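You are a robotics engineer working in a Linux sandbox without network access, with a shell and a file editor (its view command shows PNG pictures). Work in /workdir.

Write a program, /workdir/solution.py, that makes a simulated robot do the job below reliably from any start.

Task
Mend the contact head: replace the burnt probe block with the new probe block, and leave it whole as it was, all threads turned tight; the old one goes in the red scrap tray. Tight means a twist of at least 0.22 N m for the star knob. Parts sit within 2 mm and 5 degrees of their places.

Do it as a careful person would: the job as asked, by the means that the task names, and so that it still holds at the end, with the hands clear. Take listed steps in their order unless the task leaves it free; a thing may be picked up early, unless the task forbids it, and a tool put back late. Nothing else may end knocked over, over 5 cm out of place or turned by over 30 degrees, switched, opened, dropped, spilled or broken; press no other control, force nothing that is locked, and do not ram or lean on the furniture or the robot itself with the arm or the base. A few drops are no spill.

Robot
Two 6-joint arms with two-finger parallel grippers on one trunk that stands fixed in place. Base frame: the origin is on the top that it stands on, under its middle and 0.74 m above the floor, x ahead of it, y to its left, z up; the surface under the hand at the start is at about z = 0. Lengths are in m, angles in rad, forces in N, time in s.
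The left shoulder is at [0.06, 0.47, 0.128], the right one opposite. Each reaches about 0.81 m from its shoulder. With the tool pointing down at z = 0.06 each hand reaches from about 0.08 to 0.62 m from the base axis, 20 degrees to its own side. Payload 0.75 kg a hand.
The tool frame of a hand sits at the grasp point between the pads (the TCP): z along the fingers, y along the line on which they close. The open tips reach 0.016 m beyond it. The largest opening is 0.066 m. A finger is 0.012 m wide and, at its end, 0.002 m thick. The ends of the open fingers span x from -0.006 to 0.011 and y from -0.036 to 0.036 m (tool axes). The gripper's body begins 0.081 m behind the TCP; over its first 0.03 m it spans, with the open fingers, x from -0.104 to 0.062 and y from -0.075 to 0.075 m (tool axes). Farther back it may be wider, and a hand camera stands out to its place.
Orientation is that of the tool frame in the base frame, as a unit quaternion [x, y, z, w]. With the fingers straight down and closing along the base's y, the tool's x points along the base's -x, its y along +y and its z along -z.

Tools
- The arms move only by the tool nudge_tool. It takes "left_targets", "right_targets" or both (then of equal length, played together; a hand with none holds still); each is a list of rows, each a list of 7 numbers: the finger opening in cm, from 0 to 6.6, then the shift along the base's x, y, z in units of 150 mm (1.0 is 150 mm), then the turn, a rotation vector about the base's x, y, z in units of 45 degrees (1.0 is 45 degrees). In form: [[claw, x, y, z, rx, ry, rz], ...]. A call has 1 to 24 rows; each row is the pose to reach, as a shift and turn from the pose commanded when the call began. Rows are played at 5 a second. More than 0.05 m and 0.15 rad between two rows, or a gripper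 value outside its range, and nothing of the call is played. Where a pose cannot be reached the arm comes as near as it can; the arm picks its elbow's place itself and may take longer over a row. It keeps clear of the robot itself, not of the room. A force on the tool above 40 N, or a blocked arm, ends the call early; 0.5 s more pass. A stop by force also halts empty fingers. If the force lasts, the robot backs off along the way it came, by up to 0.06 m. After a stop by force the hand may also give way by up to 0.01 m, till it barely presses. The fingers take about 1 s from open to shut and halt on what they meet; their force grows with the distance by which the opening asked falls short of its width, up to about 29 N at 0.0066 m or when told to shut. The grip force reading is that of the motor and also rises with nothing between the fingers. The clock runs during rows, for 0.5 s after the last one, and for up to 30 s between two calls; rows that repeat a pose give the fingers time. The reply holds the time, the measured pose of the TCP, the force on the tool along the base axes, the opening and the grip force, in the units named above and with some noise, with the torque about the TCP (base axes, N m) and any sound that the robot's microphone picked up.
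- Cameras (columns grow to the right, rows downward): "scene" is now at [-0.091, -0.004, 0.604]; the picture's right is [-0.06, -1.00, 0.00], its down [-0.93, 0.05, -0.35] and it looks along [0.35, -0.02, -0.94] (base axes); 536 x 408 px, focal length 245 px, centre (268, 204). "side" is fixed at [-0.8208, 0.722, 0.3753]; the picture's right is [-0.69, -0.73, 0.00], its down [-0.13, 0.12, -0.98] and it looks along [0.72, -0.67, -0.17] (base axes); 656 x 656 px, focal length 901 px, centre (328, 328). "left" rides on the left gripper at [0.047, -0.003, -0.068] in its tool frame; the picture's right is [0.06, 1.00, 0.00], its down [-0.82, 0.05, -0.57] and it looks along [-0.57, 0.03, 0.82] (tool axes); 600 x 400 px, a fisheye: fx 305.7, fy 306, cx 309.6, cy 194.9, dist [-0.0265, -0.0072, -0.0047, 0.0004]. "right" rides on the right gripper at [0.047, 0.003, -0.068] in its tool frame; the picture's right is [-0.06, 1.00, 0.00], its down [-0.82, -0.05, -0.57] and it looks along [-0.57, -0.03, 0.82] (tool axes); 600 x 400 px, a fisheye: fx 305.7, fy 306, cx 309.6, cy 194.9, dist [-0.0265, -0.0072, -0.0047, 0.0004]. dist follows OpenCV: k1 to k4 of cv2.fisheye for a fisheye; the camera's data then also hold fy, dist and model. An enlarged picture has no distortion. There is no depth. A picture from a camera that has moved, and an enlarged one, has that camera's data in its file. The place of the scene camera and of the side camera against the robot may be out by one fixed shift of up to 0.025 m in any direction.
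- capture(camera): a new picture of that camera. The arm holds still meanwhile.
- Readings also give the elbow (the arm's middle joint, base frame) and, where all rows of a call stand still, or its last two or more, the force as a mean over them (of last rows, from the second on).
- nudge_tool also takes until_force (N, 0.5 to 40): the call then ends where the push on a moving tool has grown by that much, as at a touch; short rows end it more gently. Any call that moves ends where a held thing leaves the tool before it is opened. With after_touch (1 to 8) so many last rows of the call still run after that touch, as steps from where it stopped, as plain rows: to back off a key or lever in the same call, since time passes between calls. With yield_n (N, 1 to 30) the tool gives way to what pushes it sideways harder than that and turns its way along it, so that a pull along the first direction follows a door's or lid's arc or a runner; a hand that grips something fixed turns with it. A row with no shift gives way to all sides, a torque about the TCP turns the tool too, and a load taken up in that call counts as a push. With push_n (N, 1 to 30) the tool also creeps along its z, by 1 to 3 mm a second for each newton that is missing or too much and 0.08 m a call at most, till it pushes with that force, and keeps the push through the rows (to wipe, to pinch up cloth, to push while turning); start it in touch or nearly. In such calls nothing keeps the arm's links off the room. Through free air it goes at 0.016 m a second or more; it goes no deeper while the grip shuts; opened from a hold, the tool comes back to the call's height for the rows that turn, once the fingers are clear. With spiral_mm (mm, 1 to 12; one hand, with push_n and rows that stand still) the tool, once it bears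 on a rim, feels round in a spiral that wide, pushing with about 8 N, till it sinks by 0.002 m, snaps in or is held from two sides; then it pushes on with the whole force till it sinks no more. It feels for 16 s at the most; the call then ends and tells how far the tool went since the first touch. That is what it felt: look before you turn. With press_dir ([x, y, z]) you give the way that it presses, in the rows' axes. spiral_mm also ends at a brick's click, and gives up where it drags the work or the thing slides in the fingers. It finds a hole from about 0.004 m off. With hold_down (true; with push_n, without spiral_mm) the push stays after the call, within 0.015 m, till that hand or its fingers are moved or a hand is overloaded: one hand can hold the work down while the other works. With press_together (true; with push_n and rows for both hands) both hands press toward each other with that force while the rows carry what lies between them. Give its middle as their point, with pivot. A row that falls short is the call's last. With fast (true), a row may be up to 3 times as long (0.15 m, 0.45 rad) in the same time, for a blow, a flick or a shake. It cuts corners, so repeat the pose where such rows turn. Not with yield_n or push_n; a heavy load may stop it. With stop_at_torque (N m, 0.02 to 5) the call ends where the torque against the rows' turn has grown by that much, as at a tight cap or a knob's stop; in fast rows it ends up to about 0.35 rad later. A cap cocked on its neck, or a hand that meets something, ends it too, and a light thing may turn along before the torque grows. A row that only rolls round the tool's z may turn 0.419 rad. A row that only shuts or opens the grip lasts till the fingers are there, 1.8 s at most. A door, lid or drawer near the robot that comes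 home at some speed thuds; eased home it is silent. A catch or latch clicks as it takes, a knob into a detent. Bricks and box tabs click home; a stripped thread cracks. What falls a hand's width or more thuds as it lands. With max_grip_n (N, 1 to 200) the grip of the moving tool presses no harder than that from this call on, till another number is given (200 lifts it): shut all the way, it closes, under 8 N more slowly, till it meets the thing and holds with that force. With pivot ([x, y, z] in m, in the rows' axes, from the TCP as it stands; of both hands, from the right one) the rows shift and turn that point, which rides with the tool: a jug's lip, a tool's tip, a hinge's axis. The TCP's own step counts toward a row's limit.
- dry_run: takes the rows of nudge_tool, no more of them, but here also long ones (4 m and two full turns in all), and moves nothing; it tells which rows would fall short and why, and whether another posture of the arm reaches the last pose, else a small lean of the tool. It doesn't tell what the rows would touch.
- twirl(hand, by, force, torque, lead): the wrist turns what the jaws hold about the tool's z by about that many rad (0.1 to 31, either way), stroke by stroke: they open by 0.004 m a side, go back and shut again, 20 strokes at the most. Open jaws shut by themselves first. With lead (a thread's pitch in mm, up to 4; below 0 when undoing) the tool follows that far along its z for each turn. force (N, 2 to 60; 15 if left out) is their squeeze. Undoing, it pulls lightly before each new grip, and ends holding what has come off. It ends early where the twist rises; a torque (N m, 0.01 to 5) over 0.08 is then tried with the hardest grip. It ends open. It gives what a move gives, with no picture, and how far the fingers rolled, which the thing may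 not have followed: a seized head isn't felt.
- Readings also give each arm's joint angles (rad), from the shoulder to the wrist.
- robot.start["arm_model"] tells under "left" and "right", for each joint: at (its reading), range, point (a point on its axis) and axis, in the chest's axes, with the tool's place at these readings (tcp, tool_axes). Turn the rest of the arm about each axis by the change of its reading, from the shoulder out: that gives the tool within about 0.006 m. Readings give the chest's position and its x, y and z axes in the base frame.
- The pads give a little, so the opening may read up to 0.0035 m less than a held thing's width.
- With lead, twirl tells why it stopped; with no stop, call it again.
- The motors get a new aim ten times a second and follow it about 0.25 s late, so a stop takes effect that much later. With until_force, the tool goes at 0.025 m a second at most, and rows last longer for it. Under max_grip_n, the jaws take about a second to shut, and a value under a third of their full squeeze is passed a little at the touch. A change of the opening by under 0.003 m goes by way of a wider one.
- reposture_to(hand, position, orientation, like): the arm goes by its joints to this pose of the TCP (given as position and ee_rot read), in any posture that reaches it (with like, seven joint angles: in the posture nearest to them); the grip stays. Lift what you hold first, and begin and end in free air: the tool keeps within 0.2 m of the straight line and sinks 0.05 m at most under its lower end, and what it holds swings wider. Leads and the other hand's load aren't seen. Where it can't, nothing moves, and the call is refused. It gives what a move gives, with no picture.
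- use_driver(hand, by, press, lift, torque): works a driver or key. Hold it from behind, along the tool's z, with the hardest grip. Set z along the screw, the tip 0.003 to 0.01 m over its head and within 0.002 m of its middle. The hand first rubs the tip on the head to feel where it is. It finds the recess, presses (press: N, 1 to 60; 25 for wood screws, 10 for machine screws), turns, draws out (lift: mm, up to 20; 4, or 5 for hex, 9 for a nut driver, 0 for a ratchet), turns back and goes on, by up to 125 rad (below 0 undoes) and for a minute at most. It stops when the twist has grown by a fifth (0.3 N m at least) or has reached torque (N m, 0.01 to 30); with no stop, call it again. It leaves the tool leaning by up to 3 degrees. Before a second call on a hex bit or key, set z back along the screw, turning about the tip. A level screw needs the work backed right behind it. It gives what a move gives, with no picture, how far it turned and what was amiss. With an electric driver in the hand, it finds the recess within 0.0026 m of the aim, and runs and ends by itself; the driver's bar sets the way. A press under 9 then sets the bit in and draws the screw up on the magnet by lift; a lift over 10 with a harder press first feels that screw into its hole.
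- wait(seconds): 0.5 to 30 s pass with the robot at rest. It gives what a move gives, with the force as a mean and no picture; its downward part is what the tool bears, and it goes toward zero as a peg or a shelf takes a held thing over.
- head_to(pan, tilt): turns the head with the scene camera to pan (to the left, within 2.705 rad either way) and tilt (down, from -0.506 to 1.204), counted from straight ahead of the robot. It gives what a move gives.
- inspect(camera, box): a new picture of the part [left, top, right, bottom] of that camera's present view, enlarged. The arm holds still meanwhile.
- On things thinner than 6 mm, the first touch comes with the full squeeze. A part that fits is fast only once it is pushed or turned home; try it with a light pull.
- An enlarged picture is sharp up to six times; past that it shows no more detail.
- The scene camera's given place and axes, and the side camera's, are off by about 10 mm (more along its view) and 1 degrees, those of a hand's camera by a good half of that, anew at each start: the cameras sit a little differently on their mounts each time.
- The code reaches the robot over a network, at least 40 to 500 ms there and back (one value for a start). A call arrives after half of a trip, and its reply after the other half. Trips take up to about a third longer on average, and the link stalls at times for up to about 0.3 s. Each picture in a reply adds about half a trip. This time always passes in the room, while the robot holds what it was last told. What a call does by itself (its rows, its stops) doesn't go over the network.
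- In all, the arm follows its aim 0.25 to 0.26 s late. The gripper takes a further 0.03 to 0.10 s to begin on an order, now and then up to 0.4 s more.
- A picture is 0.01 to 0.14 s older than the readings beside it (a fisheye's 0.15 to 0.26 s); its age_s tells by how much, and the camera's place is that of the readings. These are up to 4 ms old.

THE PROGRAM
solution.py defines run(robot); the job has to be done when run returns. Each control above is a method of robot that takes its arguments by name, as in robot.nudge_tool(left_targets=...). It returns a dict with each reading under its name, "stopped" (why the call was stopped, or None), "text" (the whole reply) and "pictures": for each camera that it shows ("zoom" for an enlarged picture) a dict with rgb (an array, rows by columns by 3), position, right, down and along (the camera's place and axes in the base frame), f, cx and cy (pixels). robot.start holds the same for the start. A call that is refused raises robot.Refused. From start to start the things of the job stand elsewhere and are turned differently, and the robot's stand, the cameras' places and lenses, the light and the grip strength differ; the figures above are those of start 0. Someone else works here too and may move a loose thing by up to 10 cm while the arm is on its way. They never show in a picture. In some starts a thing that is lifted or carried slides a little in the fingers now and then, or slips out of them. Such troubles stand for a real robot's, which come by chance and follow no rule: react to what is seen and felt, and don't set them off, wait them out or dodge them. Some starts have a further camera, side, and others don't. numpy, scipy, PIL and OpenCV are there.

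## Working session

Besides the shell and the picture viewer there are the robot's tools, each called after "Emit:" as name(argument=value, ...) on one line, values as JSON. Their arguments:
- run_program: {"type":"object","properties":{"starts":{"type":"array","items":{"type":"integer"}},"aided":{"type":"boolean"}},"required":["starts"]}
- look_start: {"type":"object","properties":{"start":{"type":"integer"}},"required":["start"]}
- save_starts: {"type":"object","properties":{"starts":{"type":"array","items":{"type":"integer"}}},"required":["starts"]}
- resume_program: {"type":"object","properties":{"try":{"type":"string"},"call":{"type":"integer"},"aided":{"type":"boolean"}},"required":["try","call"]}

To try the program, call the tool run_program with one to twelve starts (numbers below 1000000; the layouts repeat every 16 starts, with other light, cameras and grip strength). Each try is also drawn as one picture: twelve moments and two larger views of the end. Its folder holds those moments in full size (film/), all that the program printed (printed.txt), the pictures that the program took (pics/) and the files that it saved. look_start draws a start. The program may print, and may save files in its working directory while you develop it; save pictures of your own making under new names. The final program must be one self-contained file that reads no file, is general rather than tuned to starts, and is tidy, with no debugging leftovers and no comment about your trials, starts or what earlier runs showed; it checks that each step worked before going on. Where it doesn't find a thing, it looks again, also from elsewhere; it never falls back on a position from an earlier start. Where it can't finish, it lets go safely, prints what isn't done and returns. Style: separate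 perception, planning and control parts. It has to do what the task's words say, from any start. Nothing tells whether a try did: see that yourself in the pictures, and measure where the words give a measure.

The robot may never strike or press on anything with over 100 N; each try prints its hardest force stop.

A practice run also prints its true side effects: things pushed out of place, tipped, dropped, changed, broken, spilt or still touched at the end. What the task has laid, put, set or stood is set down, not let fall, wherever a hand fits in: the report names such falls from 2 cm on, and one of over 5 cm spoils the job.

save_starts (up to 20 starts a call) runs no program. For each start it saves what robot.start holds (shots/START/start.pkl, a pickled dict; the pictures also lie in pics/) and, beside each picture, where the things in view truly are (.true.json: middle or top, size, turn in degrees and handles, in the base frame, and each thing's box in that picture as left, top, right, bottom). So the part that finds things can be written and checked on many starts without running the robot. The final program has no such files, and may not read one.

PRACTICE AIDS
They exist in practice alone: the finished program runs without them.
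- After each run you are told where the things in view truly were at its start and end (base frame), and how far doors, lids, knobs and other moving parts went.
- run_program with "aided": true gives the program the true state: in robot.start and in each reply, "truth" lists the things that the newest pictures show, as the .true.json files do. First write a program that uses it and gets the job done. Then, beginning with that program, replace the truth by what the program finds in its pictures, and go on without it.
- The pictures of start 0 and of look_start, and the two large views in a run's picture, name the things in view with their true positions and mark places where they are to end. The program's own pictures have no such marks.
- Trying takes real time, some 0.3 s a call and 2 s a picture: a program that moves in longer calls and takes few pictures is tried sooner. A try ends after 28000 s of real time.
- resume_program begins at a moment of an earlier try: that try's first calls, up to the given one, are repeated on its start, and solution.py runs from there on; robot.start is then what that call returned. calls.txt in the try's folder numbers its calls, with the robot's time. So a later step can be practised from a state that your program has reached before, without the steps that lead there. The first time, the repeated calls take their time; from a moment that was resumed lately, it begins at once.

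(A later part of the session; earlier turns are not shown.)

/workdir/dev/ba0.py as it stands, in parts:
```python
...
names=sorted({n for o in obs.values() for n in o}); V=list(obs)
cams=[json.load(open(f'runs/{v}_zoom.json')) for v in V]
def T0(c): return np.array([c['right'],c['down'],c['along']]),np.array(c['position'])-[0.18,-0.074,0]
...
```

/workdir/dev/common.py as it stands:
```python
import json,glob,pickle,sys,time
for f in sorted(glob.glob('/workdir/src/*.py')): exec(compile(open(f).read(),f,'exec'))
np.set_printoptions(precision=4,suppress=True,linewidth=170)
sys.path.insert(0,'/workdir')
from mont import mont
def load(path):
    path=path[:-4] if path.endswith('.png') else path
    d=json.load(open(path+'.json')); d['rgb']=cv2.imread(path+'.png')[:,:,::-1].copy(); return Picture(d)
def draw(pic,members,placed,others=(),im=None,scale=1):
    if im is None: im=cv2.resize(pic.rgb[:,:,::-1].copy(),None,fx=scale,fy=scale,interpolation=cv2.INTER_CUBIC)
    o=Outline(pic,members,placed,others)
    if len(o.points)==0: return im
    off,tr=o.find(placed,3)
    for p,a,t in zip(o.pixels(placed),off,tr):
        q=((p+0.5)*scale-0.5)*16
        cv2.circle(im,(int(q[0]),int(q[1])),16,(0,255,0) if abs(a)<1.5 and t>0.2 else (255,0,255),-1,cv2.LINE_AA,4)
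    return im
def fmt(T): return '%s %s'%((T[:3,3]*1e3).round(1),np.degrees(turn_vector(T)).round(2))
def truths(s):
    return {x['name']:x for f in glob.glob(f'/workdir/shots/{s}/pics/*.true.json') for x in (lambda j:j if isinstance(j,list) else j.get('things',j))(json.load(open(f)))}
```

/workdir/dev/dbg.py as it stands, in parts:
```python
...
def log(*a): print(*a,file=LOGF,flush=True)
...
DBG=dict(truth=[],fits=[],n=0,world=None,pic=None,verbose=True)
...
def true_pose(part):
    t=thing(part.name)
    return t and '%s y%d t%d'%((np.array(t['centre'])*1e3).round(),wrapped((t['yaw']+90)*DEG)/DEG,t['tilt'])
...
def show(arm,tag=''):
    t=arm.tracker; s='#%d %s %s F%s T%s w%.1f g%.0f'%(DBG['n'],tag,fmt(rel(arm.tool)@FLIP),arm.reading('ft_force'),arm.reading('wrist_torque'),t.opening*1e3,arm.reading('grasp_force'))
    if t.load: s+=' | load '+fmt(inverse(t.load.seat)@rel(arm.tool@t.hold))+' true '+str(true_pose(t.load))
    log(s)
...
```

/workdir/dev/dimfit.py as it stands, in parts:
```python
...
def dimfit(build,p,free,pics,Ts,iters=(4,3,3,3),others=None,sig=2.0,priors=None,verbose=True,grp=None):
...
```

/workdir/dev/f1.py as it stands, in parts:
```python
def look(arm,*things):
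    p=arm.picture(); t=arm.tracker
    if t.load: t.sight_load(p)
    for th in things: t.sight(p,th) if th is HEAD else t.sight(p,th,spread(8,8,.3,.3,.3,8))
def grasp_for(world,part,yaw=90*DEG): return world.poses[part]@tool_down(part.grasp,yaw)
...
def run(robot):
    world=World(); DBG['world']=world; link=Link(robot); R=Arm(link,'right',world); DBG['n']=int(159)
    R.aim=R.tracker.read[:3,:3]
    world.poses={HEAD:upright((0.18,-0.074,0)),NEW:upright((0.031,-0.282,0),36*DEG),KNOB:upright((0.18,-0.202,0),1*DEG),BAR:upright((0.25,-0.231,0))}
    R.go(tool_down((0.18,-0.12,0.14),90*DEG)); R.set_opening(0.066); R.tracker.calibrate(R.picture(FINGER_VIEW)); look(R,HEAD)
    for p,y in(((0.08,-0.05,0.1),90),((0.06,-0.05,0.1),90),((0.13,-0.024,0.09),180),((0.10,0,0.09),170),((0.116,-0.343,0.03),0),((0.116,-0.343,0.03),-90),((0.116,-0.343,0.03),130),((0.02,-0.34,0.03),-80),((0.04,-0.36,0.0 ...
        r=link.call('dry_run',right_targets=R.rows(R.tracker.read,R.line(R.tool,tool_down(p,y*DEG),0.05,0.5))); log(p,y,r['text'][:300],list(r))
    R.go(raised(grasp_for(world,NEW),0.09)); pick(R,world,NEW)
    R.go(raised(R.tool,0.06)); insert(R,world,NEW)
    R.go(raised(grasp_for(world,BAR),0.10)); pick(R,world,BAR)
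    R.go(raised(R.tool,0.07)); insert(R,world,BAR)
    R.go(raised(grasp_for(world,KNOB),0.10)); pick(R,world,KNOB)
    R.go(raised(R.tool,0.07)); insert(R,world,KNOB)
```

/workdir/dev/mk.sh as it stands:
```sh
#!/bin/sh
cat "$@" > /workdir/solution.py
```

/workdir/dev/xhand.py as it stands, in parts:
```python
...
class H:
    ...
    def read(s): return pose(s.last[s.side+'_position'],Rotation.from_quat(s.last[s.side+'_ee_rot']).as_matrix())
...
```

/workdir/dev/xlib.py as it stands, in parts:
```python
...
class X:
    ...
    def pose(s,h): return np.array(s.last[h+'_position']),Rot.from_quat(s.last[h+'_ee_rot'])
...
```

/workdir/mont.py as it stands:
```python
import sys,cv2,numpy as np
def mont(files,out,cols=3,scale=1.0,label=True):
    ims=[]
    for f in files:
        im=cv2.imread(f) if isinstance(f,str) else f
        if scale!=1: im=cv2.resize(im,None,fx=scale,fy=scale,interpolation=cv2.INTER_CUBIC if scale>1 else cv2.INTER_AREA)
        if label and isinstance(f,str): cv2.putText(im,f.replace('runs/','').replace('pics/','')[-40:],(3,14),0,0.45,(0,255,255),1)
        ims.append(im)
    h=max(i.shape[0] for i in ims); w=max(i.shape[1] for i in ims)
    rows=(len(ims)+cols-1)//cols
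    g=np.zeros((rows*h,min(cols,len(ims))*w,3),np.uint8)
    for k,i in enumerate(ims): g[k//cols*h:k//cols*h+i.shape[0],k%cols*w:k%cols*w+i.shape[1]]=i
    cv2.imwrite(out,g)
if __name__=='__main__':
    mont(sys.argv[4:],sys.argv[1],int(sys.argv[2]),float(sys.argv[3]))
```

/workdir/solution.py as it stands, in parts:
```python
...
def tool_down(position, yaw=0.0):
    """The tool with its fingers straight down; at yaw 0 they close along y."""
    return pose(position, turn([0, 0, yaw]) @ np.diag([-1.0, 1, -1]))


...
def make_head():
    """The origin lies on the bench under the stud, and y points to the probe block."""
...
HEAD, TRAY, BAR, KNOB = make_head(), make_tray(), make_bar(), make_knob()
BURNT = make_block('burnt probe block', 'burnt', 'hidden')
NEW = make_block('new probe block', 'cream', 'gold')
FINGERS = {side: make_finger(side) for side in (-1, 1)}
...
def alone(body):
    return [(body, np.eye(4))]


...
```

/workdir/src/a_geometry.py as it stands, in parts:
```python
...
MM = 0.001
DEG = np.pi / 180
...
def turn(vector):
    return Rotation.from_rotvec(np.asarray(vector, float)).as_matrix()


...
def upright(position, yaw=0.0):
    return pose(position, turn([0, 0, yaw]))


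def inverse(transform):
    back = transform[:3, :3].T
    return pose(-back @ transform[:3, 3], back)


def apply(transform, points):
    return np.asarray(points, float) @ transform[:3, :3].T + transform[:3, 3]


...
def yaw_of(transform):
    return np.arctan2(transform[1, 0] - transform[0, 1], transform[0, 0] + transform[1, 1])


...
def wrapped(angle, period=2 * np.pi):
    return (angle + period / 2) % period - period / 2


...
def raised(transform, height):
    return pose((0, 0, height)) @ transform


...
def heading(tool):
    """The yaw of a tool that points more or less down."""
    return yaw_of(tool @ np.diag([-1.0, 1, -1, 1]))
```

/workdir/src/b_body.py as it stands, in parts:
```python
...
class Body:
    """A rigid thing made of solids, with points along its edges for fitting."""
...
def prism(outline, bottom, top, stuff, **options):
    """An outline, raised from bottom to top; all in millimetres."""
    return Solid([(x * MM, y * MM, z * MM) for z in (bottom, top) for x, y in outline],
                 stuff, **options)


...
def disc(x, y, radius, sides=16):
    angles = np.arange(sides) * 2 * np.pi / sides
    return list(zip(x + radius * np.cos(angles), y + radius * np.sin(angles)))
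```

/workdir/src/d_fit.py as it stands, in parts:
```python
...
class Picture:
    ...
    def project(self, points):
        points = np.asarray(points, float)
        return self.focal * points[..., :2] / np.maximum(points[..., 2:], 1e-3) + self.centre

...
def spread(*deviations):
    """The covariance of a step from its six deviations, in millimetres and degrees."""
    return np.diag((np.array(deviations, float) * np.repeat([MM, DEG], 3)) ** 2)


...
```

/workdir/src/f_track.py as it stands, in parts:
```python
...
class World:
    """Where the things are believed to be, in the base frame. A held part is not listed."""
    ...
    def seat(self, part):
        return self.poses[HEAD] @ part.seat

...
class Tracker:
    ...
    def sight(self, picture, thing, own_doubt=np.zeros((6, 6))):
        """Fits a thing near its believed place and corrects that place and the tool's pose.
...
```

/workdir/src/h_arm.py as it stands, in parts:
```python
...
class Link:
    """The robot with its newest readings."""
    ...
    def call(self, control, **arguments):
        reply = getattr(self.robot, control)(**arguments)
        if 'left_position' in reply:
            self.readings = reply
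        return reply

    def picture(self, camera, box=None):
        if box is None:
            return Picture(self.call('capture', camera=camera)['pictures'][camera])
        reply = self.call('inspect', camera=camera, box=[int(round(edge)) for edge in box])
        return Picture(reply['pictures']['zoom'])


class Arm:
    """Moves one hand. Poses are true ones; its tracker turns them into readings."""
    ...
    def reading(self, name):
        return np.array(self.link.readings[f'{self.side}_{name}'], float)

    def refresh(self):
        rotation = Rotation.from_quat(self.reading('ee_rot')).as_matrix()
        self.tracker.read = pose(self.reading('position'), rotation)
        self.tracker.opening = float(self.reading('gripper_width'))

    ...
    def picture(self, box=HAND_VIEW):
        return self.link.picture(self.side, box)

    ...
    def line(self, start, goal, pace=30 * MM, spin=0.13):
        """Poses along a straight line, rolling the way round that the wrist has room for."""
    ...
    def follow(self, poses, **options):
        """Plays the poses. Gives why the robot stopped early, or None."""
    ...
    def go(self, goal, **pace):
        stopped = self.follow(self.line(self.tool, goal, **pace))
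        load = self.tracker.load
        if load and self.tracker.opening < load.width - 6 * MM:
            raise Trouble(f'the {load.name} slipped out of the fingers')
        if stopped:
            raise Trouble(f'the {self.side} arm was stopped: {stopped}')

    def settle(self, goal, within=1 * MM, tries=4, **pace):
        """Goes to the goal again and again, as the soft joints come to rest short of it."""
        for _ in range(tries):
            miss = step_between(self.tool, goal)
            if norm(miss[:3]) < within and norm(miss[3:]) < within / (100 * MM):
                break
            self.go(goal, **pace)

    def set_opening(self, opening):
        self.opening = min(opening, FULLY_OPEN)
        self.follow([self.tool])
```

```bash
cd /workdir
cat > dev/f2.py <<'E'
run1=run
def run(robot):
    global ARM
    run1(robot); R=ARM; world=DBG['world']; t=R.tracker; log('=====THREAD',DBG['n'])
    S=world.seat(KNOB); G=lambda h,y: raised(S,h)@tool_down(KNOB.grasp,y)
    h=0.0074; y=90*DEG+wrapped(yaw_of(world.poses[KNOB]),60*DEG)+60*DEG
    R.settle(G(h+0.02,y)); R.set_opening(0.046)
    for k in range(26):
        R.settle(G(h,y),spin=0.14); 
        if k%3==0 or h<0.0015:
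            world.poses[KNOB]=raised(S,h)@upright((0,0,0),y-90*DEG); p=R.picture(); t.sight(p,HEAD); t.sight(p,KNOB,spread(.5,.5,1,1,1,8)); h=world.poses[KNOB][2,3]-S[2,3]; R.settle(G(h,y))
        R.set_opening(0); show(R,'shut'); log('    true',true_pose(KNOB))
        if h>0.0009:
            T=R.tool; E=pose(T[:3,3]-[0,0,0.0004],turn([0,0,-120*DEG])@T[:3,:3])
            try: st=R.follow(R.line(T,E,spin=0.4 if k==1 else 0.14),stop_at_torque=0.15)
            except robot.Refused as e: log('refused',e); st=R.follow(R.line(T,E,spin=0.14),stop_at_torque=0.15)
            show(R,'turned'); log('    true',true_pose(KNOB))
            if st: break
        else:
            for i in range(24):
                T=R.tool; R.follow([pose(T[:3,3],turn([0,0,-5*DEG])@T[:3,:3])]); 
                tz=R.reading('wrist_torque')[2]; log('   ',round(heading(R.tool)/DEG,1),tz,round(t.opening*1e3,1),true_pose(KNOB))
                if abs(tz)>0.4: break
            if abs(tz)>0.4: break
        R.set_opening(0.046); h-=0.00033
    show(R,'end'); R.call=None; R.link.call('wait',seconds=1); R.refresh(); show(R,'waited'); R.set_opening(0.05); look(R,HEAD); R.go(raised(R.tool,0.05))
E
sed -i 's/    world=World(); DBG/    global ARM\n    world=World(); DBG/; s/^    R.aim=R.tracker.read\[:3,:3\]/    R.aim=R.tracker.read[:3,:3]; ARM=R/' dev/f1.py
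python3 - <<'E'
s=open('/workdir/dev/f1.py').read()
a=s.index("    for p,y in((("); b=s.index("    R.go(raised(grasp_for(world,NEW),0.09))")
open('/workdir/dev/f1.py','w').write(s[:a]+s[b:])
E
dev/mk.sh src/*.py dev/dbg.py dev/f1.py dev/f2.py
```

```text
(no output)
```

Emit:
resume_program(try="009_start0", call=159, aided=true)

```text
start 0: the program ran to its end; ended at 950 s after 364 calls; force stops 0; side effects: none; picture: runs/011_start0/film.png
truly, at the start (base frame, m): new probe block middle [0.031, -0.282, 0.017], turned -54.0 degrees; clamp bar middle [0.18, -0.077, 0.054], turned -90.0 degrees; star knob middle [0.18, -0.074, 0.073], turned -90.0 degrees; burnt probe block middle [0.18, -0.022, 0.051], turned -90.0 degrees; scrap tray top [0.175, 0.2, 0.004], turned -90.0 degrees; leaflet middle [0.424, -0.088, 0.133], turned -80.0 degrees; red scrap tray middle [0.175, 0.2, 0.018], turned -90.0 degrees
truly, at the end (base frame, m): new probe block middle [0.18, -0.022, 0.051], turned -90.0 degrees; clamp bar middle [0.18, -0.077, 0.054], turned -90.0 degrees; star knob middle [0.18, -0.074, 0.072], turned 118.0 degrees; burnt probe block middle [0.181, 0.195, 0.021], turned -89.0 degrees; scrap tray top [0.175, 0.2, 0.004], turned -90.0 degrees; red scrap tray middle [0.175, 0.2, 0.018], turned -90.0 degrees; leaflet middle [0.424, -0.088, 0.133], turned -80.0 degrees
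```

```bash
cd /workdir && sed -n '/=====THREAD/,$p' runs/011_start0/log.txt | grep -v "sight head" | sed 's/ tool .* at / at /' | cut -c1-150 | awk 'NR<16 || NR>78'; sed -n '/=====THREAD/,$p' runs/011_start0/log.txt | grep "sight knob" | sed 's/ tool .* at / at /'; cat runs/011_start0/printed.txt; ls runs/011_start0/pics | tr '\n' ' ' | sed 's/_zoom.json//g; s/[0-9]*_zoom.png//g'
```

```text
=====THREAD 318
   #328 sight knob True 0.98 115 at [-0.  -0.  67.5] [-0.1 -0.3 60. ] true [180. -74.  80.] y-120 t0
#331 shut [ 0.4 -0.1 92.8] [  0.1   0.4 150. ] F[-1.3 -5.1  2.7] T[0.06 0.05 0.05] w30.6 g29
    true [180. -74.  80.] y-120 t0
#332 turned [-1.1  0.  92.5] [-1.5  0.3 30.3] F[-2.  -5.4  0.5] T[0.37 0.43 0.1 ] w30.6 g29
    true [180. -74.  80.] y119 t0
#338 shut [ 0.3 -0.4 95.1] [ -0.1  -0.2 149.9] F[ 0.1 -2.6  0.6] T[0.02 0.08 0.04] w30.1 g29
    true [180. -74.  80.] y119 t0
#339 turned [-1.5  0.  94.8] [-2.1 -0.2 30.2] F[-0.2 -4.1 -0.2] T[0.53 0.35 0.08] w30.2 g29
    true [180. -74.  79.] y0 t0
#345 shut [ 0.1 -0.2 95.3] [ -0.2   0.3 149.7] F[ 0.7 -2.8 -0.7] T[0.12 0.16 0.01] w30.5 g29
    true [180. -74.  79.] y0 t0
#346 turned [-1.  -0.2 95.1] [-1.5  0.3 30.1] F[-1.2 -3.   0.2] T[0.36 0.35 0.07] w30.5 g28
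    true [180. -74.  79.] y-120 t0
   #352 sight knob True 0.98 116 at [ 0.  -0.  66.3] [-0.2 -0.2 60.1] true [180. -74.  79.] y-120 t0
    true [180. -74.  73.] y0 t0
    145.9 0.1 30.3 [180. -74.  73.] y-2 t0
    140.8 0.09 30.3 [180. -74.  73.] y-8 t0
    135.4 0.08 30.3 [180. -74.  73.] y-13 t0
    130.4 0.07 30.3 [180. -74.  73.] y-18 t0
    125.9 0.11 30.3 [180. -74.  73.] y-22 t0
    120.4 0.07 30.3 [180. -74.  73.] y-29 t0
    115.4 0.09 30.3 [180. -74.  73.] y-33 t0
    110.1 0.06 30.3 [180. -74.  73.] y-38 t0
    105.5 0.07 30.3 [180. -74.  73.] y-44 t0
    100.4 0.05 30.3 [180. -74.  73.] y-49 t0
    95.3 0.07 30.3 [180. -74.  73.] y-54 t0
    90.5 0.05 30.3 [180. -74.  73.] y-58 t0
    85.7 0.09 30.3 [180. -74.  73.] y-63 t0
    80.3 0.1 30.3 [180. -74.  73.] y-69 t0
    75.4 0.07 30.3 [180. -74.  73.] y-74 t0
    70.7 0.09 30.3 [180. -74.  73.] y-79 t0
    65.8 0.07 30.3 [180. -74.  73.] y-83 t0
    60.7 0.09 30.3 [180. -74.  73.] y-89 t0
    55.6 0.05 30.3 [180. -74.  73.] y-94 t0
    50.7 0.08 30.3 [180. -74.  73.] y-99 t0
    45.9 0.09 30.3 [180. -74.  73.] y-103 t0
    40.8 0.08 30.3 [180. -74.  73.] y-108 t0
    36.0 0.11 30.3 [180. -74.  73.] y-112 t0
    31.0 0.07 30.3 [180. -74.  73.] y-117 t0
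   #508 sight knob True 0.99 117 at [-0.  -0.  60.1] [-0.1 -0.  61.7] true [180. -74.  73.] y-117 t0
#512 shut [ 0.3 -0.1 85.2] [  0.1  -0.1 149.8] F[0.4 0.3 6.9] T[-0.15 -0.04 -0.07] w30.6 g29
    true [180. -74.  73.] y-117 t0
    146.0 0.09 30.6 [180. -74.  73.] y-121 t0
    141.2 0.17 30.6 [180. -74.  73.] y-126 t0
    136.3 0.2 30.6 [180. -74.  72.] y-131 t0
    131.2 0.24 30.6 [180. -74.  72.] y-137 t0
    126.1 0.36 30.6 [180. -74.  72.] y-142 t0
    121.4 0.38 30.6 [180. -74.  72.] y-147 t0
    116.4 0.46 30.6 [180. -74.  72.] y-152 t0
#519 end [-0.1 -0.4 85. ] [ -0.5  -0.1 116.4] F[ 0.9 -0.2  0.9] T[0.   0.23 0.46] w30.6 g29
#520 waited [-0.1 -0.4 85. ] [ -0.5   0.  116. ] F[1.7 0.  1. ] T[0.04 0.45 0.25] w30.6 g29
   #328 sight knob True 0.98 115 at [-0.  -0.  67.5] [-0.1 -0.3 60. ] true [180. -74.  80.] y-120 t0
   #352 sight knob True 0.98 116 at [ 0.  -0.  66.3] [-0.2 -0.2 60.1] true [180. -74.  79.] y-120 t0
   #378 sight knob True 0.96 113 at [ 0.   0.  65.1] [-0.1 -0.2 60.6] true [180. -74.  78.] y-118 t0
   #404 sight knob True 0.97 114 at [ 0.  -0.  63.8] [-0.1 -0.2 60.3] true [180. -74.  76.] y-120 t0
   #428 sight knob True 0.97 115 at [-0.  -0.  62.6] [-0.1 -0.2 60.6] true [180. -74.  75.] y-118 t0
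   #450 sight knob True 0.99 117 at [ 0.   0.  61.4] [-0.1 -0.1 60.9] true [180. -74.  74.] y-118 t0
   #461 sight knob True 0.99 117 at [-0.   0.  60.9] [-0.1 -0.1 60.5] true [180. -74.  73.] y119 t0
   #473 sight knob True 0.99 117 at [-0.  -0.1 60.5] [-0.1 -0.1 61. ] true [180. -74.  73.] y0 t0
   #508 sight knob True 0.99 117 at [-0.  -0.  60.1] [-0.1 -0.  61.7] true [180. -74.  73.] y-117 t0
176  179  180  183  186  189  191  194  197  202  206  211  217  222  225  228  230  236  240  245  247  249  255  260  264  270  275  280  285  289  292  294  301  304  307  309  311  316  319  323  328  333  336  339  342  352  377  404  432  457  480  491  503  539  553  
```

```bash
cd /workdir && sed -n '505,523p' runs/011_start0/calls.txt | tr '\n' ';'; cat > dev/f3.py <<'E'
def run(robot):
    world=World(); DBG['world']=world; link=Link(robot); R=Arm(link,'right',world); R.aim=R.tracker.read[:3,:3]; R.opening=0; t=R.tracker
    def tw(): return float(R.reading('wrist_torque')@t.read[:3,2])
    def roll(a,n=1,**k):
        T=R.tool; return R.follow([T@pose(rotation=turn([0,0,a*DEG*(i+1)/n])) for i in range(n)],**k)
    for i in range(24):
        st=roll(4); log(round(heading(R.tool)/DEG,1),round(tw(),2),R.reading('wrist_torque'),round(t.opening*1e3,1),true_pose(KNOB),st)
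E
dev/mk.sh src/*.py dev/dbg.py dev/f3.py; python3 mont.py /tmp/m.png 4 0.7 runs/011_start0/pics/{179,186,202,222,285,289,294,316}_zoom.png
```

```text
505 930.4 s nudge_tool;506 931.4 s nudge_tool;507 932.4 s nudge_tool;508 932.6 s inspect;509 934.5 s nudge_tool;510 935.5 s nudge_tool;511 936.5 s nudge_tool;512 937.7 s nudge_tool;513 938.7 s nudge_tool;514 939.7 s nudge_tool;515 940.6 s nudge_tool;516 941.6 s nudge_tool;517 942.6 s nudge_tool;518 943.6 s nudge_tool;519 944.5 s nudge_tool;520 946.3 s wait;521 947.5 s nudge_tool;522 947.8 s inspect;523 949.5 s nudge_tool;
```

Emit:
resume_program(try="011_start0", call=512, aided=true)

```text
start 0: the program ran to its end; ended at 958 s after 24 calls; force stops 0; side effects: ch knob is still touched; picture: runs/012_start0/film.png
truly, at the start (base frame, m): new probe block middle [0.031, -0.282, 0.017], turned -54.0 degrees; clamp bar middle [0.18, -0.077, 0.054], turned -90.0 degrees; star knob middle [0.18, -0.074, 0.073], turned -90.0 degrees; burnt probe block middle [0.18, -0.022, 0.051], turned -90.0 degrees; scrap tray top [0.175, 0.2, 0.004], turned -90.0 degrees; leaflet middle [0.424, -0.088, 0.133], turned -80.0 degrees; red scrap tray middle [0.175, 0.2, 0.018], turned -90.0 degrees
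truly, at the end (base frame, m): new probe block middle [0.18, -0.022, 0.051], turned -90.0 degrees; clamp bar middle [0.18, -0.077, 0.054], turned -90.0 degrees; star knob middle [0.18, -0.074, 0.072], turned 83.0 degrees; burnt probe block middle [0.181, 0.195, 0.021], turned -89.0 degrees; scrap tray top [0.175, 0.2, 0.004], turned -90.0 degrees; red scrap tray middle [0.175, 0.2, 0.018], turned -90.0 degrees; leaflet middle [0.424, -0.088, 0.133], turned -80.0 degrees
```

View /tmp/m.png

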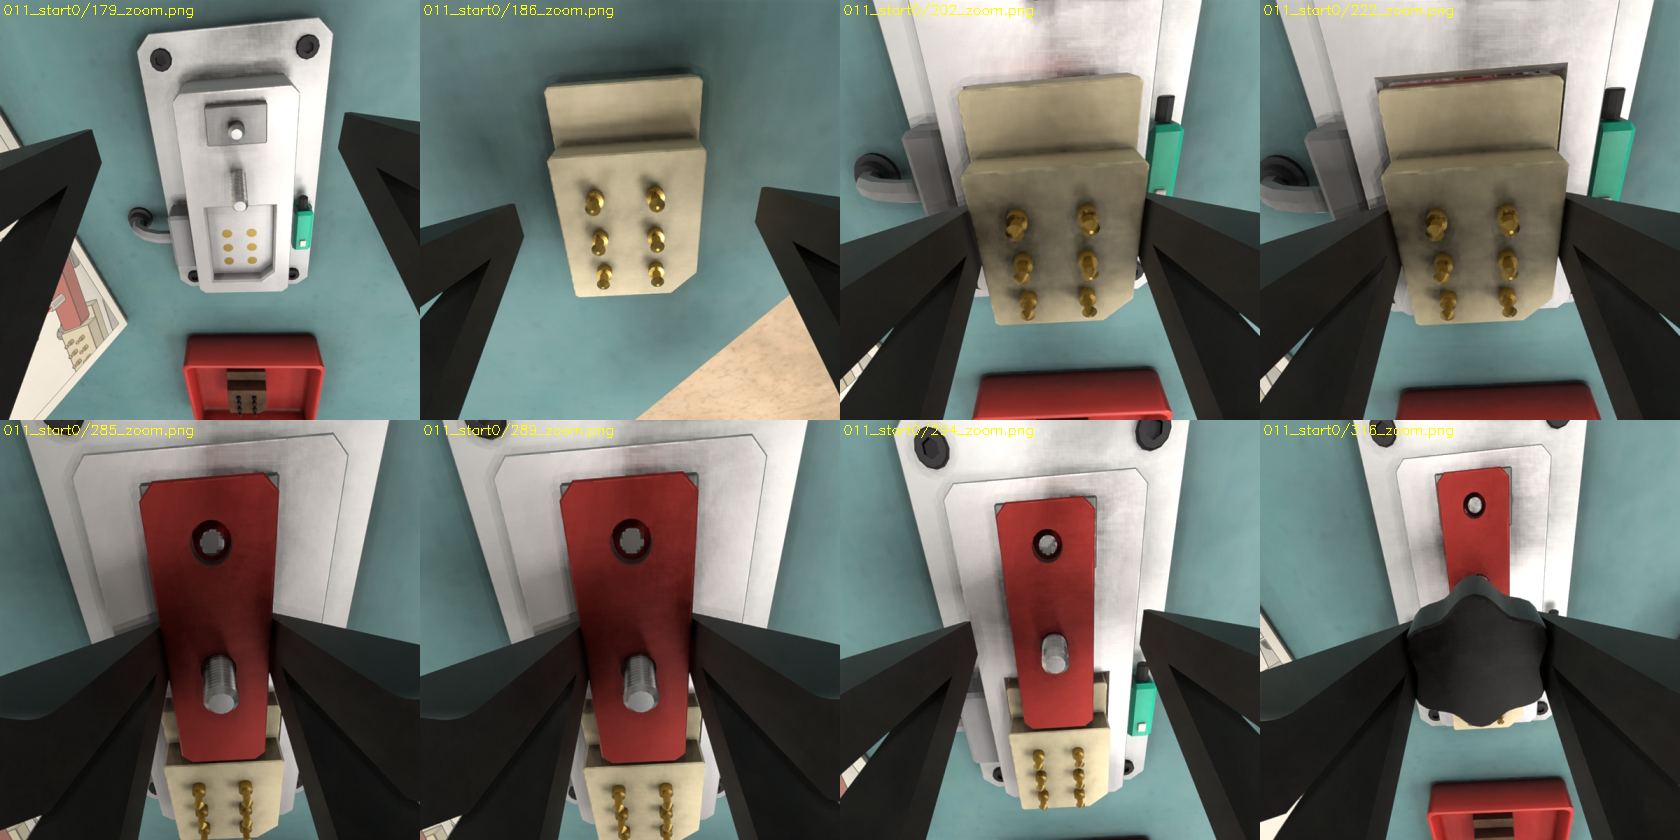

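```bash
cd /workdir && cat runs/012_start0/log.txt | cut -c1-120; python3 mont.py /tmp/m.png 3 0.7 runs/011_start0/pics/{301,304,307,309,311,319}_zoom.png
```

```text
147.4 -0.09 [-0.14  0.15  0.1 ] 30.1 [180. -74.  73.] y-121 t0 None
143.7 -0.18 [-0.06  0.04  0.18] 30.1 [180. -74.  73.] y-125 t0 None
139.6 -0.18 [ 0.16 -0.08  0.17] 30.1 [180. -74.  73.] y-130 t0 None
135.6 -0.21 [ 0.12 -0.02  0.21] 30.1 [180. -74.  72.] y-134 t0 None
131.9 -0.22 [ 0.1  -0.03  0.22] 30.1 [180. -74.  72.] y-137 t0 None
127.7 -0.32 [0.03 0.08 0.32] 30.1 [180. -74.  72.] y-140 t0 None
124.2 -0.35 [0.01 0.12 0.35] 30.1 [180. -74.  72.] y-144 t0 None
120.0 -0.41 [-0.04  0.4   0.42] 30.1 [180. -74.  72.] y-149 t0 None
116.2 -0.5 [-0.14  0.45  0.52] 30.1 [180. -74.  72.] y-153 t0 None
112.2 -0.52 [-0.07  0.37  0.53] 30.1 [180. -74.  72.] y-157 t0 None
108.4 -0.57 [-0.04  0.34  0.58] 30.1 [180. -74.  72.] y-160 t0 None
104.6 -0.57 [-0.07  0.34  0.58] 30.4 [180. -74.  72.] y-163 t0 None
100.7 -0.67 [0.02 0.33 0.68] 30.4 [180. -74.  72.] y-167 t0 None
96.9 -0.78 [-0.07  0.31  0.79] 30.4 [180. -74.  72.] y-171 t0 None
93.0 -0.71 [-0.08  0.13  0.72] 30.7 [180. -74.  72.] y-173 t0 None
88.9 -0.76 [0.04 0.11 0.76] 31.4 [180. -74.  72.] y-173 t0 None
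84.6 -0.7 [0.09 0.15 0.7 ] 31.6 [180. -74.  72.] y-175 t0 None
81.6 -0.83 [-0.02  0.06  0.83] 32.0 [180. -74.  72.] y-175 t0 None
76.9 -0.78 [0.09 0.11 0.78] 32.4 [180. -74.  72.] y-175 t0 None
72.9 -0.82 [0.13 0.06 0.82] 32.9 [180. -74.  72.] y-176 t0 None
69.2 -0.87 [0.15 0.13 0.87] 32.2 [180. -74.  72.] y-176 t0 None
65.7 -0.96 [0.15 0.14 0.96] 32.2 [180. -74.  72.] y-180 t0 None
61.8 -1.02 [ 0.11 -0.01  1.02] 32.2 [180. -74.  72.] y176 t0 None
58.2 -1.1 [0.12 0.   1.1 ] 32.8 [180. -74.  72.] y173 t0 None
```

View /tmp/m.png

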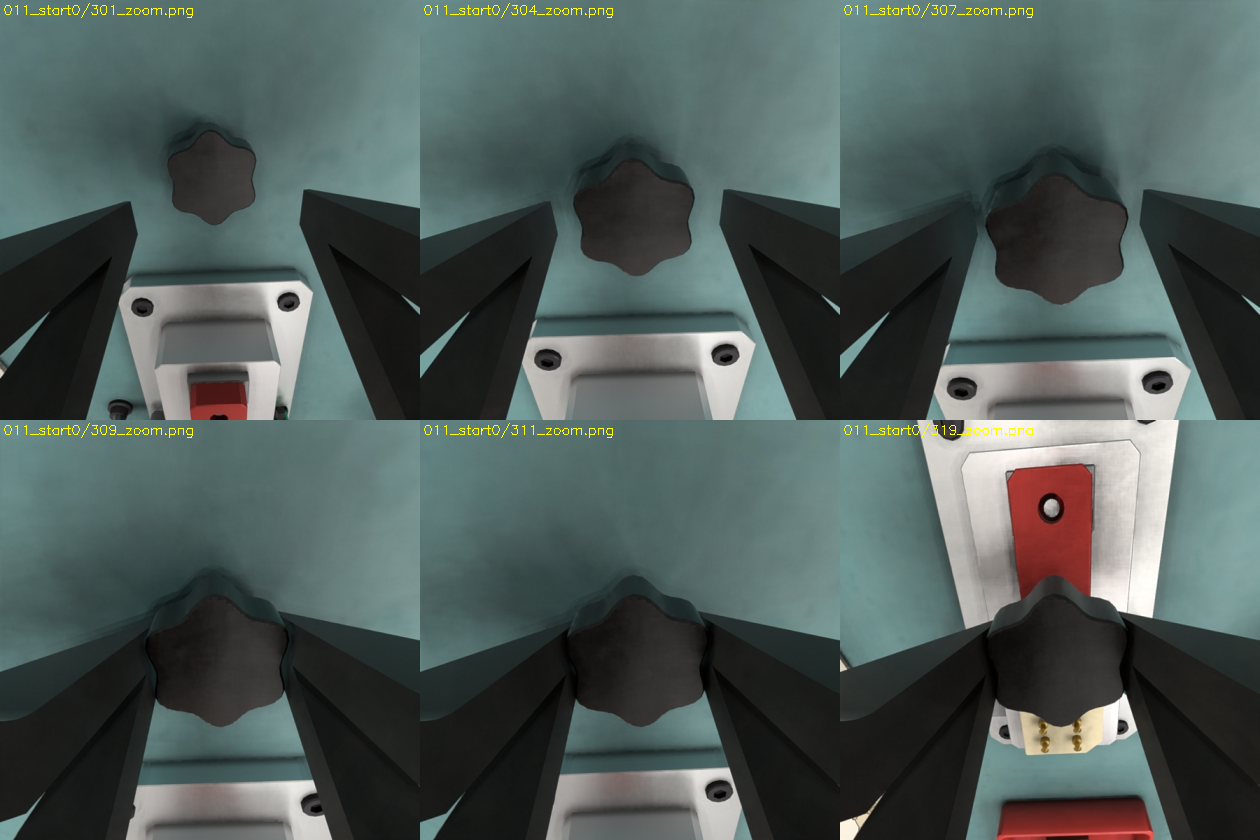

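```bash
cd /workdir
cat >> dev/common.py <<'E'
BODY=dict(head=HEAD,tray=TRAY,bar=BAR,knob=KNOB,new=NEW,burnt=BURNT); BODY.update(FINGERS)
def picmap(run):
    calls=[int(l.split()[0]) for l in open(f'/workdir/runs/{run}/calls.txt') if l.split()[-1] in('inspect','capture')]
    files=sorted(glob.glob(f'/workdir/runs/{run}/pics/*.png'),key=lambda f:int(f.split('/')[-1].split('_')[0])); files=[f for f in files if not f.split('/')[-1].startswith('000')]
    return dict(zip(calls[-len(files):],files))
def fits(run):
    m=picmap(run); F=pickle.load(open(f'/workdir/runs/{run}/fits.pkl','rb'))
    for f in F: f['file']=m.get(f['n']); f['O']=[(BODY[k],T) for k,T in f['others']]
    return F
def overlay(run,ns,out='/tmp/m.png',cols=3,scale=0.9):
    F=fits(run); m=picmap(run); ims=[]
    for n in ns:
        pic=load(m[n]); im=pic.rgb[:,:,::-1].copy()
        for f in F:
            if f['n']==n and f['thing']: draw(pic,alone(BODY[f['thing']]),f['placed'],f['O'],im)
        cv2.putText(im,str(n),(5,590),0,0.7,(0,255,255),2); ims.append(im)
    mont(ims,out,cols,scale)
E
cat > dev/dims6.py <<'E'
exec(open('/workdir/dev/common.py').read()); exec(open('/workdir/dev/dimfit.py').read())
import functools
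F=fits('011_start0'); N=[f for f in F if f['thing']=='new']
print([(f['n'],round(f['share'],2)) for f in N])
p=dict(w=20,y0=-30,y1=30,ys=-16.1,zs=14,zt=24.8,kc=7.8,b=1,pr=2.2,pz=29.,pr2=1.3,pz2=33.5,z0=0,px0=-7,px1=9,py0=-5,py1=19,w2=20)
def blk(p):
    def ol(y0,w):
        b=p['b']; return [(-w+b,y0),(w-b,y0),(w,y0+b),(w,p['y1']-b),(w-b,p['y1']),(-w+p['kc'],p['y1']),(-w,p['y1']-p['kc']),(-w,y0+b)]
    C=[(x,y) for x in(p['px0'],p['px1']) for y in np.linspace(p['py0'],p['py1'],3)]
    return Body([prism(ol(p['y0'],p['w2']),p['z0'],p['zs'],'cream'),prism(ol(p['ys'],p['w']),p['zs'],p['zt'],'cream')]+[prism(disc(x,y,p['pr'],8),p['zt'],p['pz'],'gold') for x,y in C]+[prism(disc(x,y,p['pr2'],8),p['pz'],p['pz2'],'gold') for x,y in C],1.2*MM)
HEAD=make_head()
mk=functools.lru_cache(200)(lambda v: blk(dict(zip(p,v))))
sel=N[:5]+N[-2:]; kind=[0]*5+[1]*2
def mem(q,i): return [(mk(tuple(q.values())),np.eye(4))]+([(HEAD,inverse(NEW.seat))] if kind[i] else [])
mem.key=lambda i:kind[i]
pics=[load(f['file']) for f in sel]; Ts=[f['placed'] for f in sel]
for i in(5,6): Ts[i]=[g for g in F if g['n']==sel[i]['n'] and g['thing']=='head'][0]['placed']@NEW.seat
O=[[(b,T) for b,T in f['O'] if b in FINGERS.values()] for f in sel]
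q,Ts=dimfit(mem,p,'w y0 y1 ys zs zt kc b pr pz pr2 pz2 px0 px1 py0 py1 w2'.split(),pics,Ts,iters=(8,6,5,4,4,3,3),others=O,sig=1.0)
mont([draw(pics[i],mem(q,i),Ts[i],O[i]) for i in (0,2,3,4,5,6)],'/tmp/m.png',3,0.9)
E
python3 dev/dims6.py
```

```text
[(166, np.float64(0.89)), (169, np.float64(0.82)), (172, np.float64(0.83)), (174, np.float64(0.82)), (176, np.float64(0.86)), (179, np.float64(0.81)), (184, np.float64(0.78)), (188, np.float64(0.78)), (193, np.float64(0.72)), (198, np.float64(0.74)), (203, np.float64(0.79)), (206, np.float64(0.77)), (209, np.float64(0.79)), (211, np.float64(0.87))]
med [0.26 0.29 0.27 0.34 0.34 0.37 0.27]
w=20.01(0.07), y0=-29.57(0.08), y1=30.04(0.25), ys=-15.58(0.13), zs=13.22(0.43), zt=25.03(0.26), kc=8.00(0.07), b=0.39(0.08), pr=2.40(0.02), pz=28.61(0.27), pr2=1.91(0.02), pz2=33.09(0.24), px0=-7.02(0.03), px1=9.06(0.04), py0=-4.93(0.15), py1=19.09(0.22), w2=20.39(0.11)
```

View /tmp/m.png

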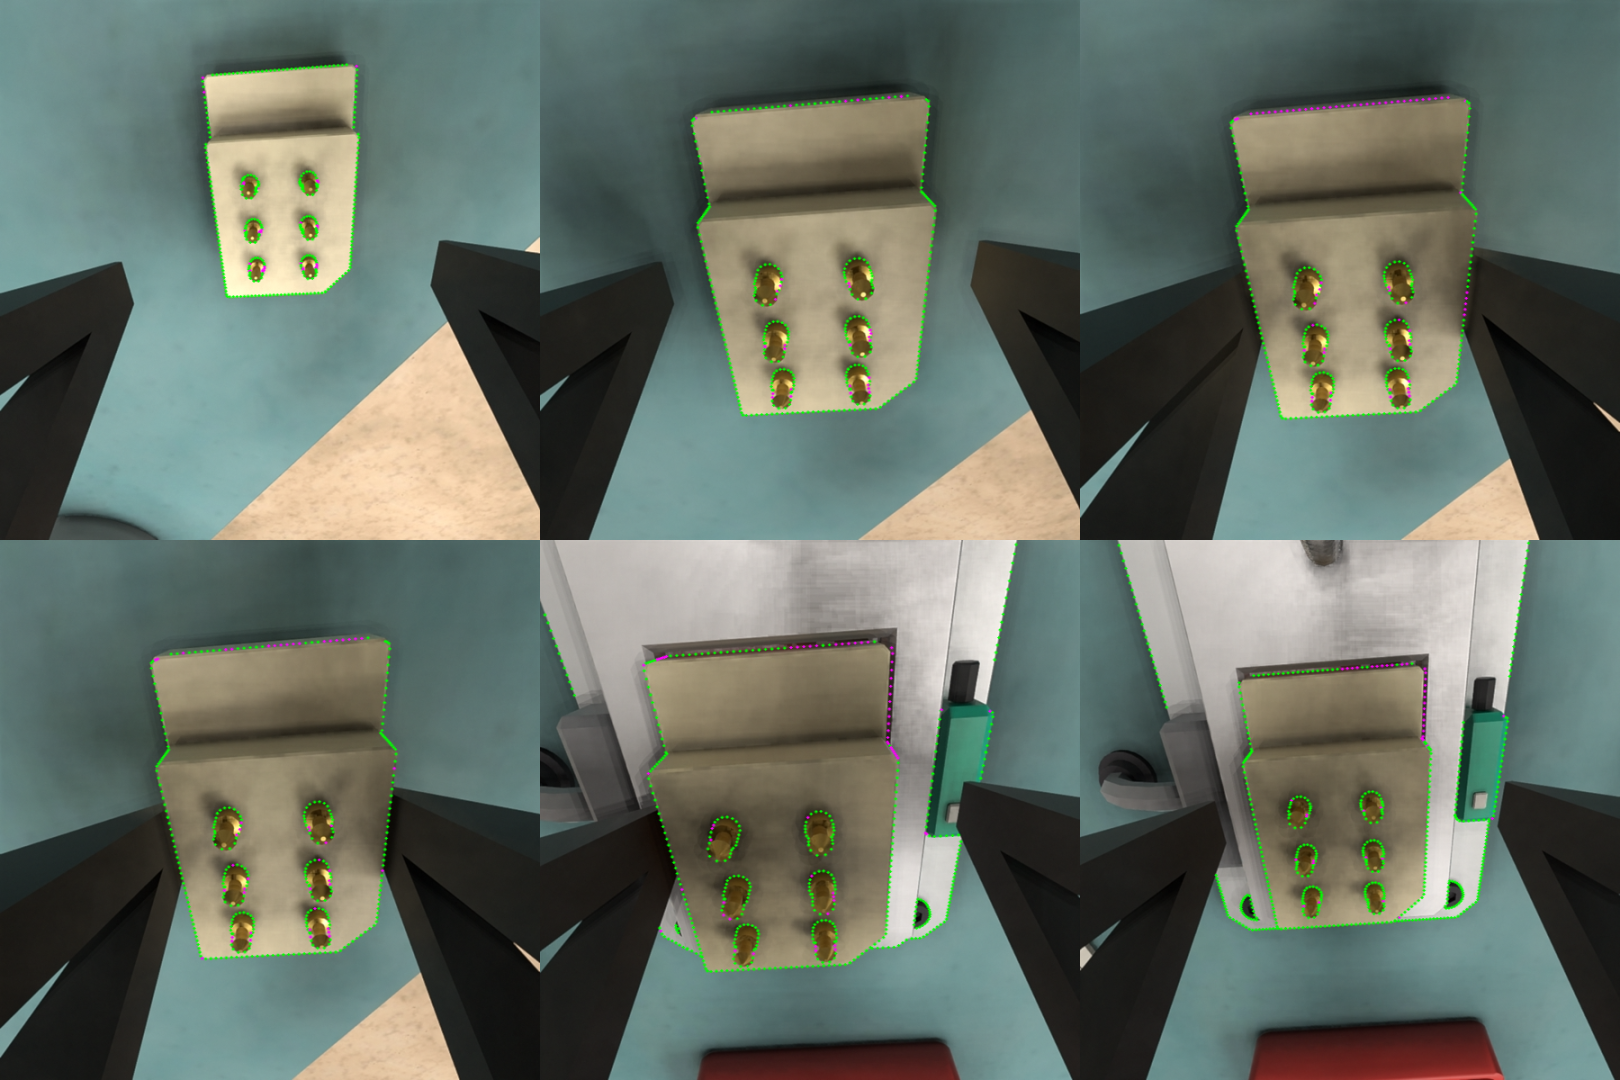

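```bash
cd /workdir && cat > /tmp/v.py <<'E'
exec(open('/workdir/dev/common.py').read())
ims=[]
for s,cam in((0,'side'),(3,'side'),(1,'scene'),(13,'side')):
    pic=load(f'/workdir/shots/{s}/pics/000_{cam}.png'); im=cv2.resize(pic.rgb[:,:,::-1],None,fx=1.4,fy=1.4); C=inverse(pic.pose); t=truths(s)['leaflet']
    def line(P,c):
        q=(pic.project(apply(C,P))*1.4).astype(np.int32); cv2.polylines(im,[q],False,c,1,cv2.LINE_AA)
    for z in np.arange(0,0.5,0.1): line([(x,y,z) for x,y in disc(-z*0.2,0,0.03)+disc(-z*0.2,0,0.03)[:1]],(0,255,255))
    T=upright((*t['centre'][:2],0),(t['yaw']+90)*DEG)
    line(apply(T,[(-.0965,-.21,0),(-.0965,.21,0),(.038,.21,.265),(.038,-.21,.265),(-.0965,-.21,0)]),(255,0,255))
    ims.append(cv2.resize(im,(900,900)) if cam=='side' else cv2.copyMakeBorder(im,0,900-im.shape[0],0,900-im.shape[1],0))
cv2.imwrite('/tmp/m.png',np.vstack([np.hstack(ims[:2]),np.hstack(ims[2:])])[::1,::1])
E
python3 /tmp/v.py && python3 -c "
import cv2; im=cv2.imread('/tmp/m.png'); cv2.imwrite('/tmp/m.png',cv2.resize(im,None,fx=.75,fy=.75,interpolation=cv2.INTER_AREA))"
```

```text
(no output)
```

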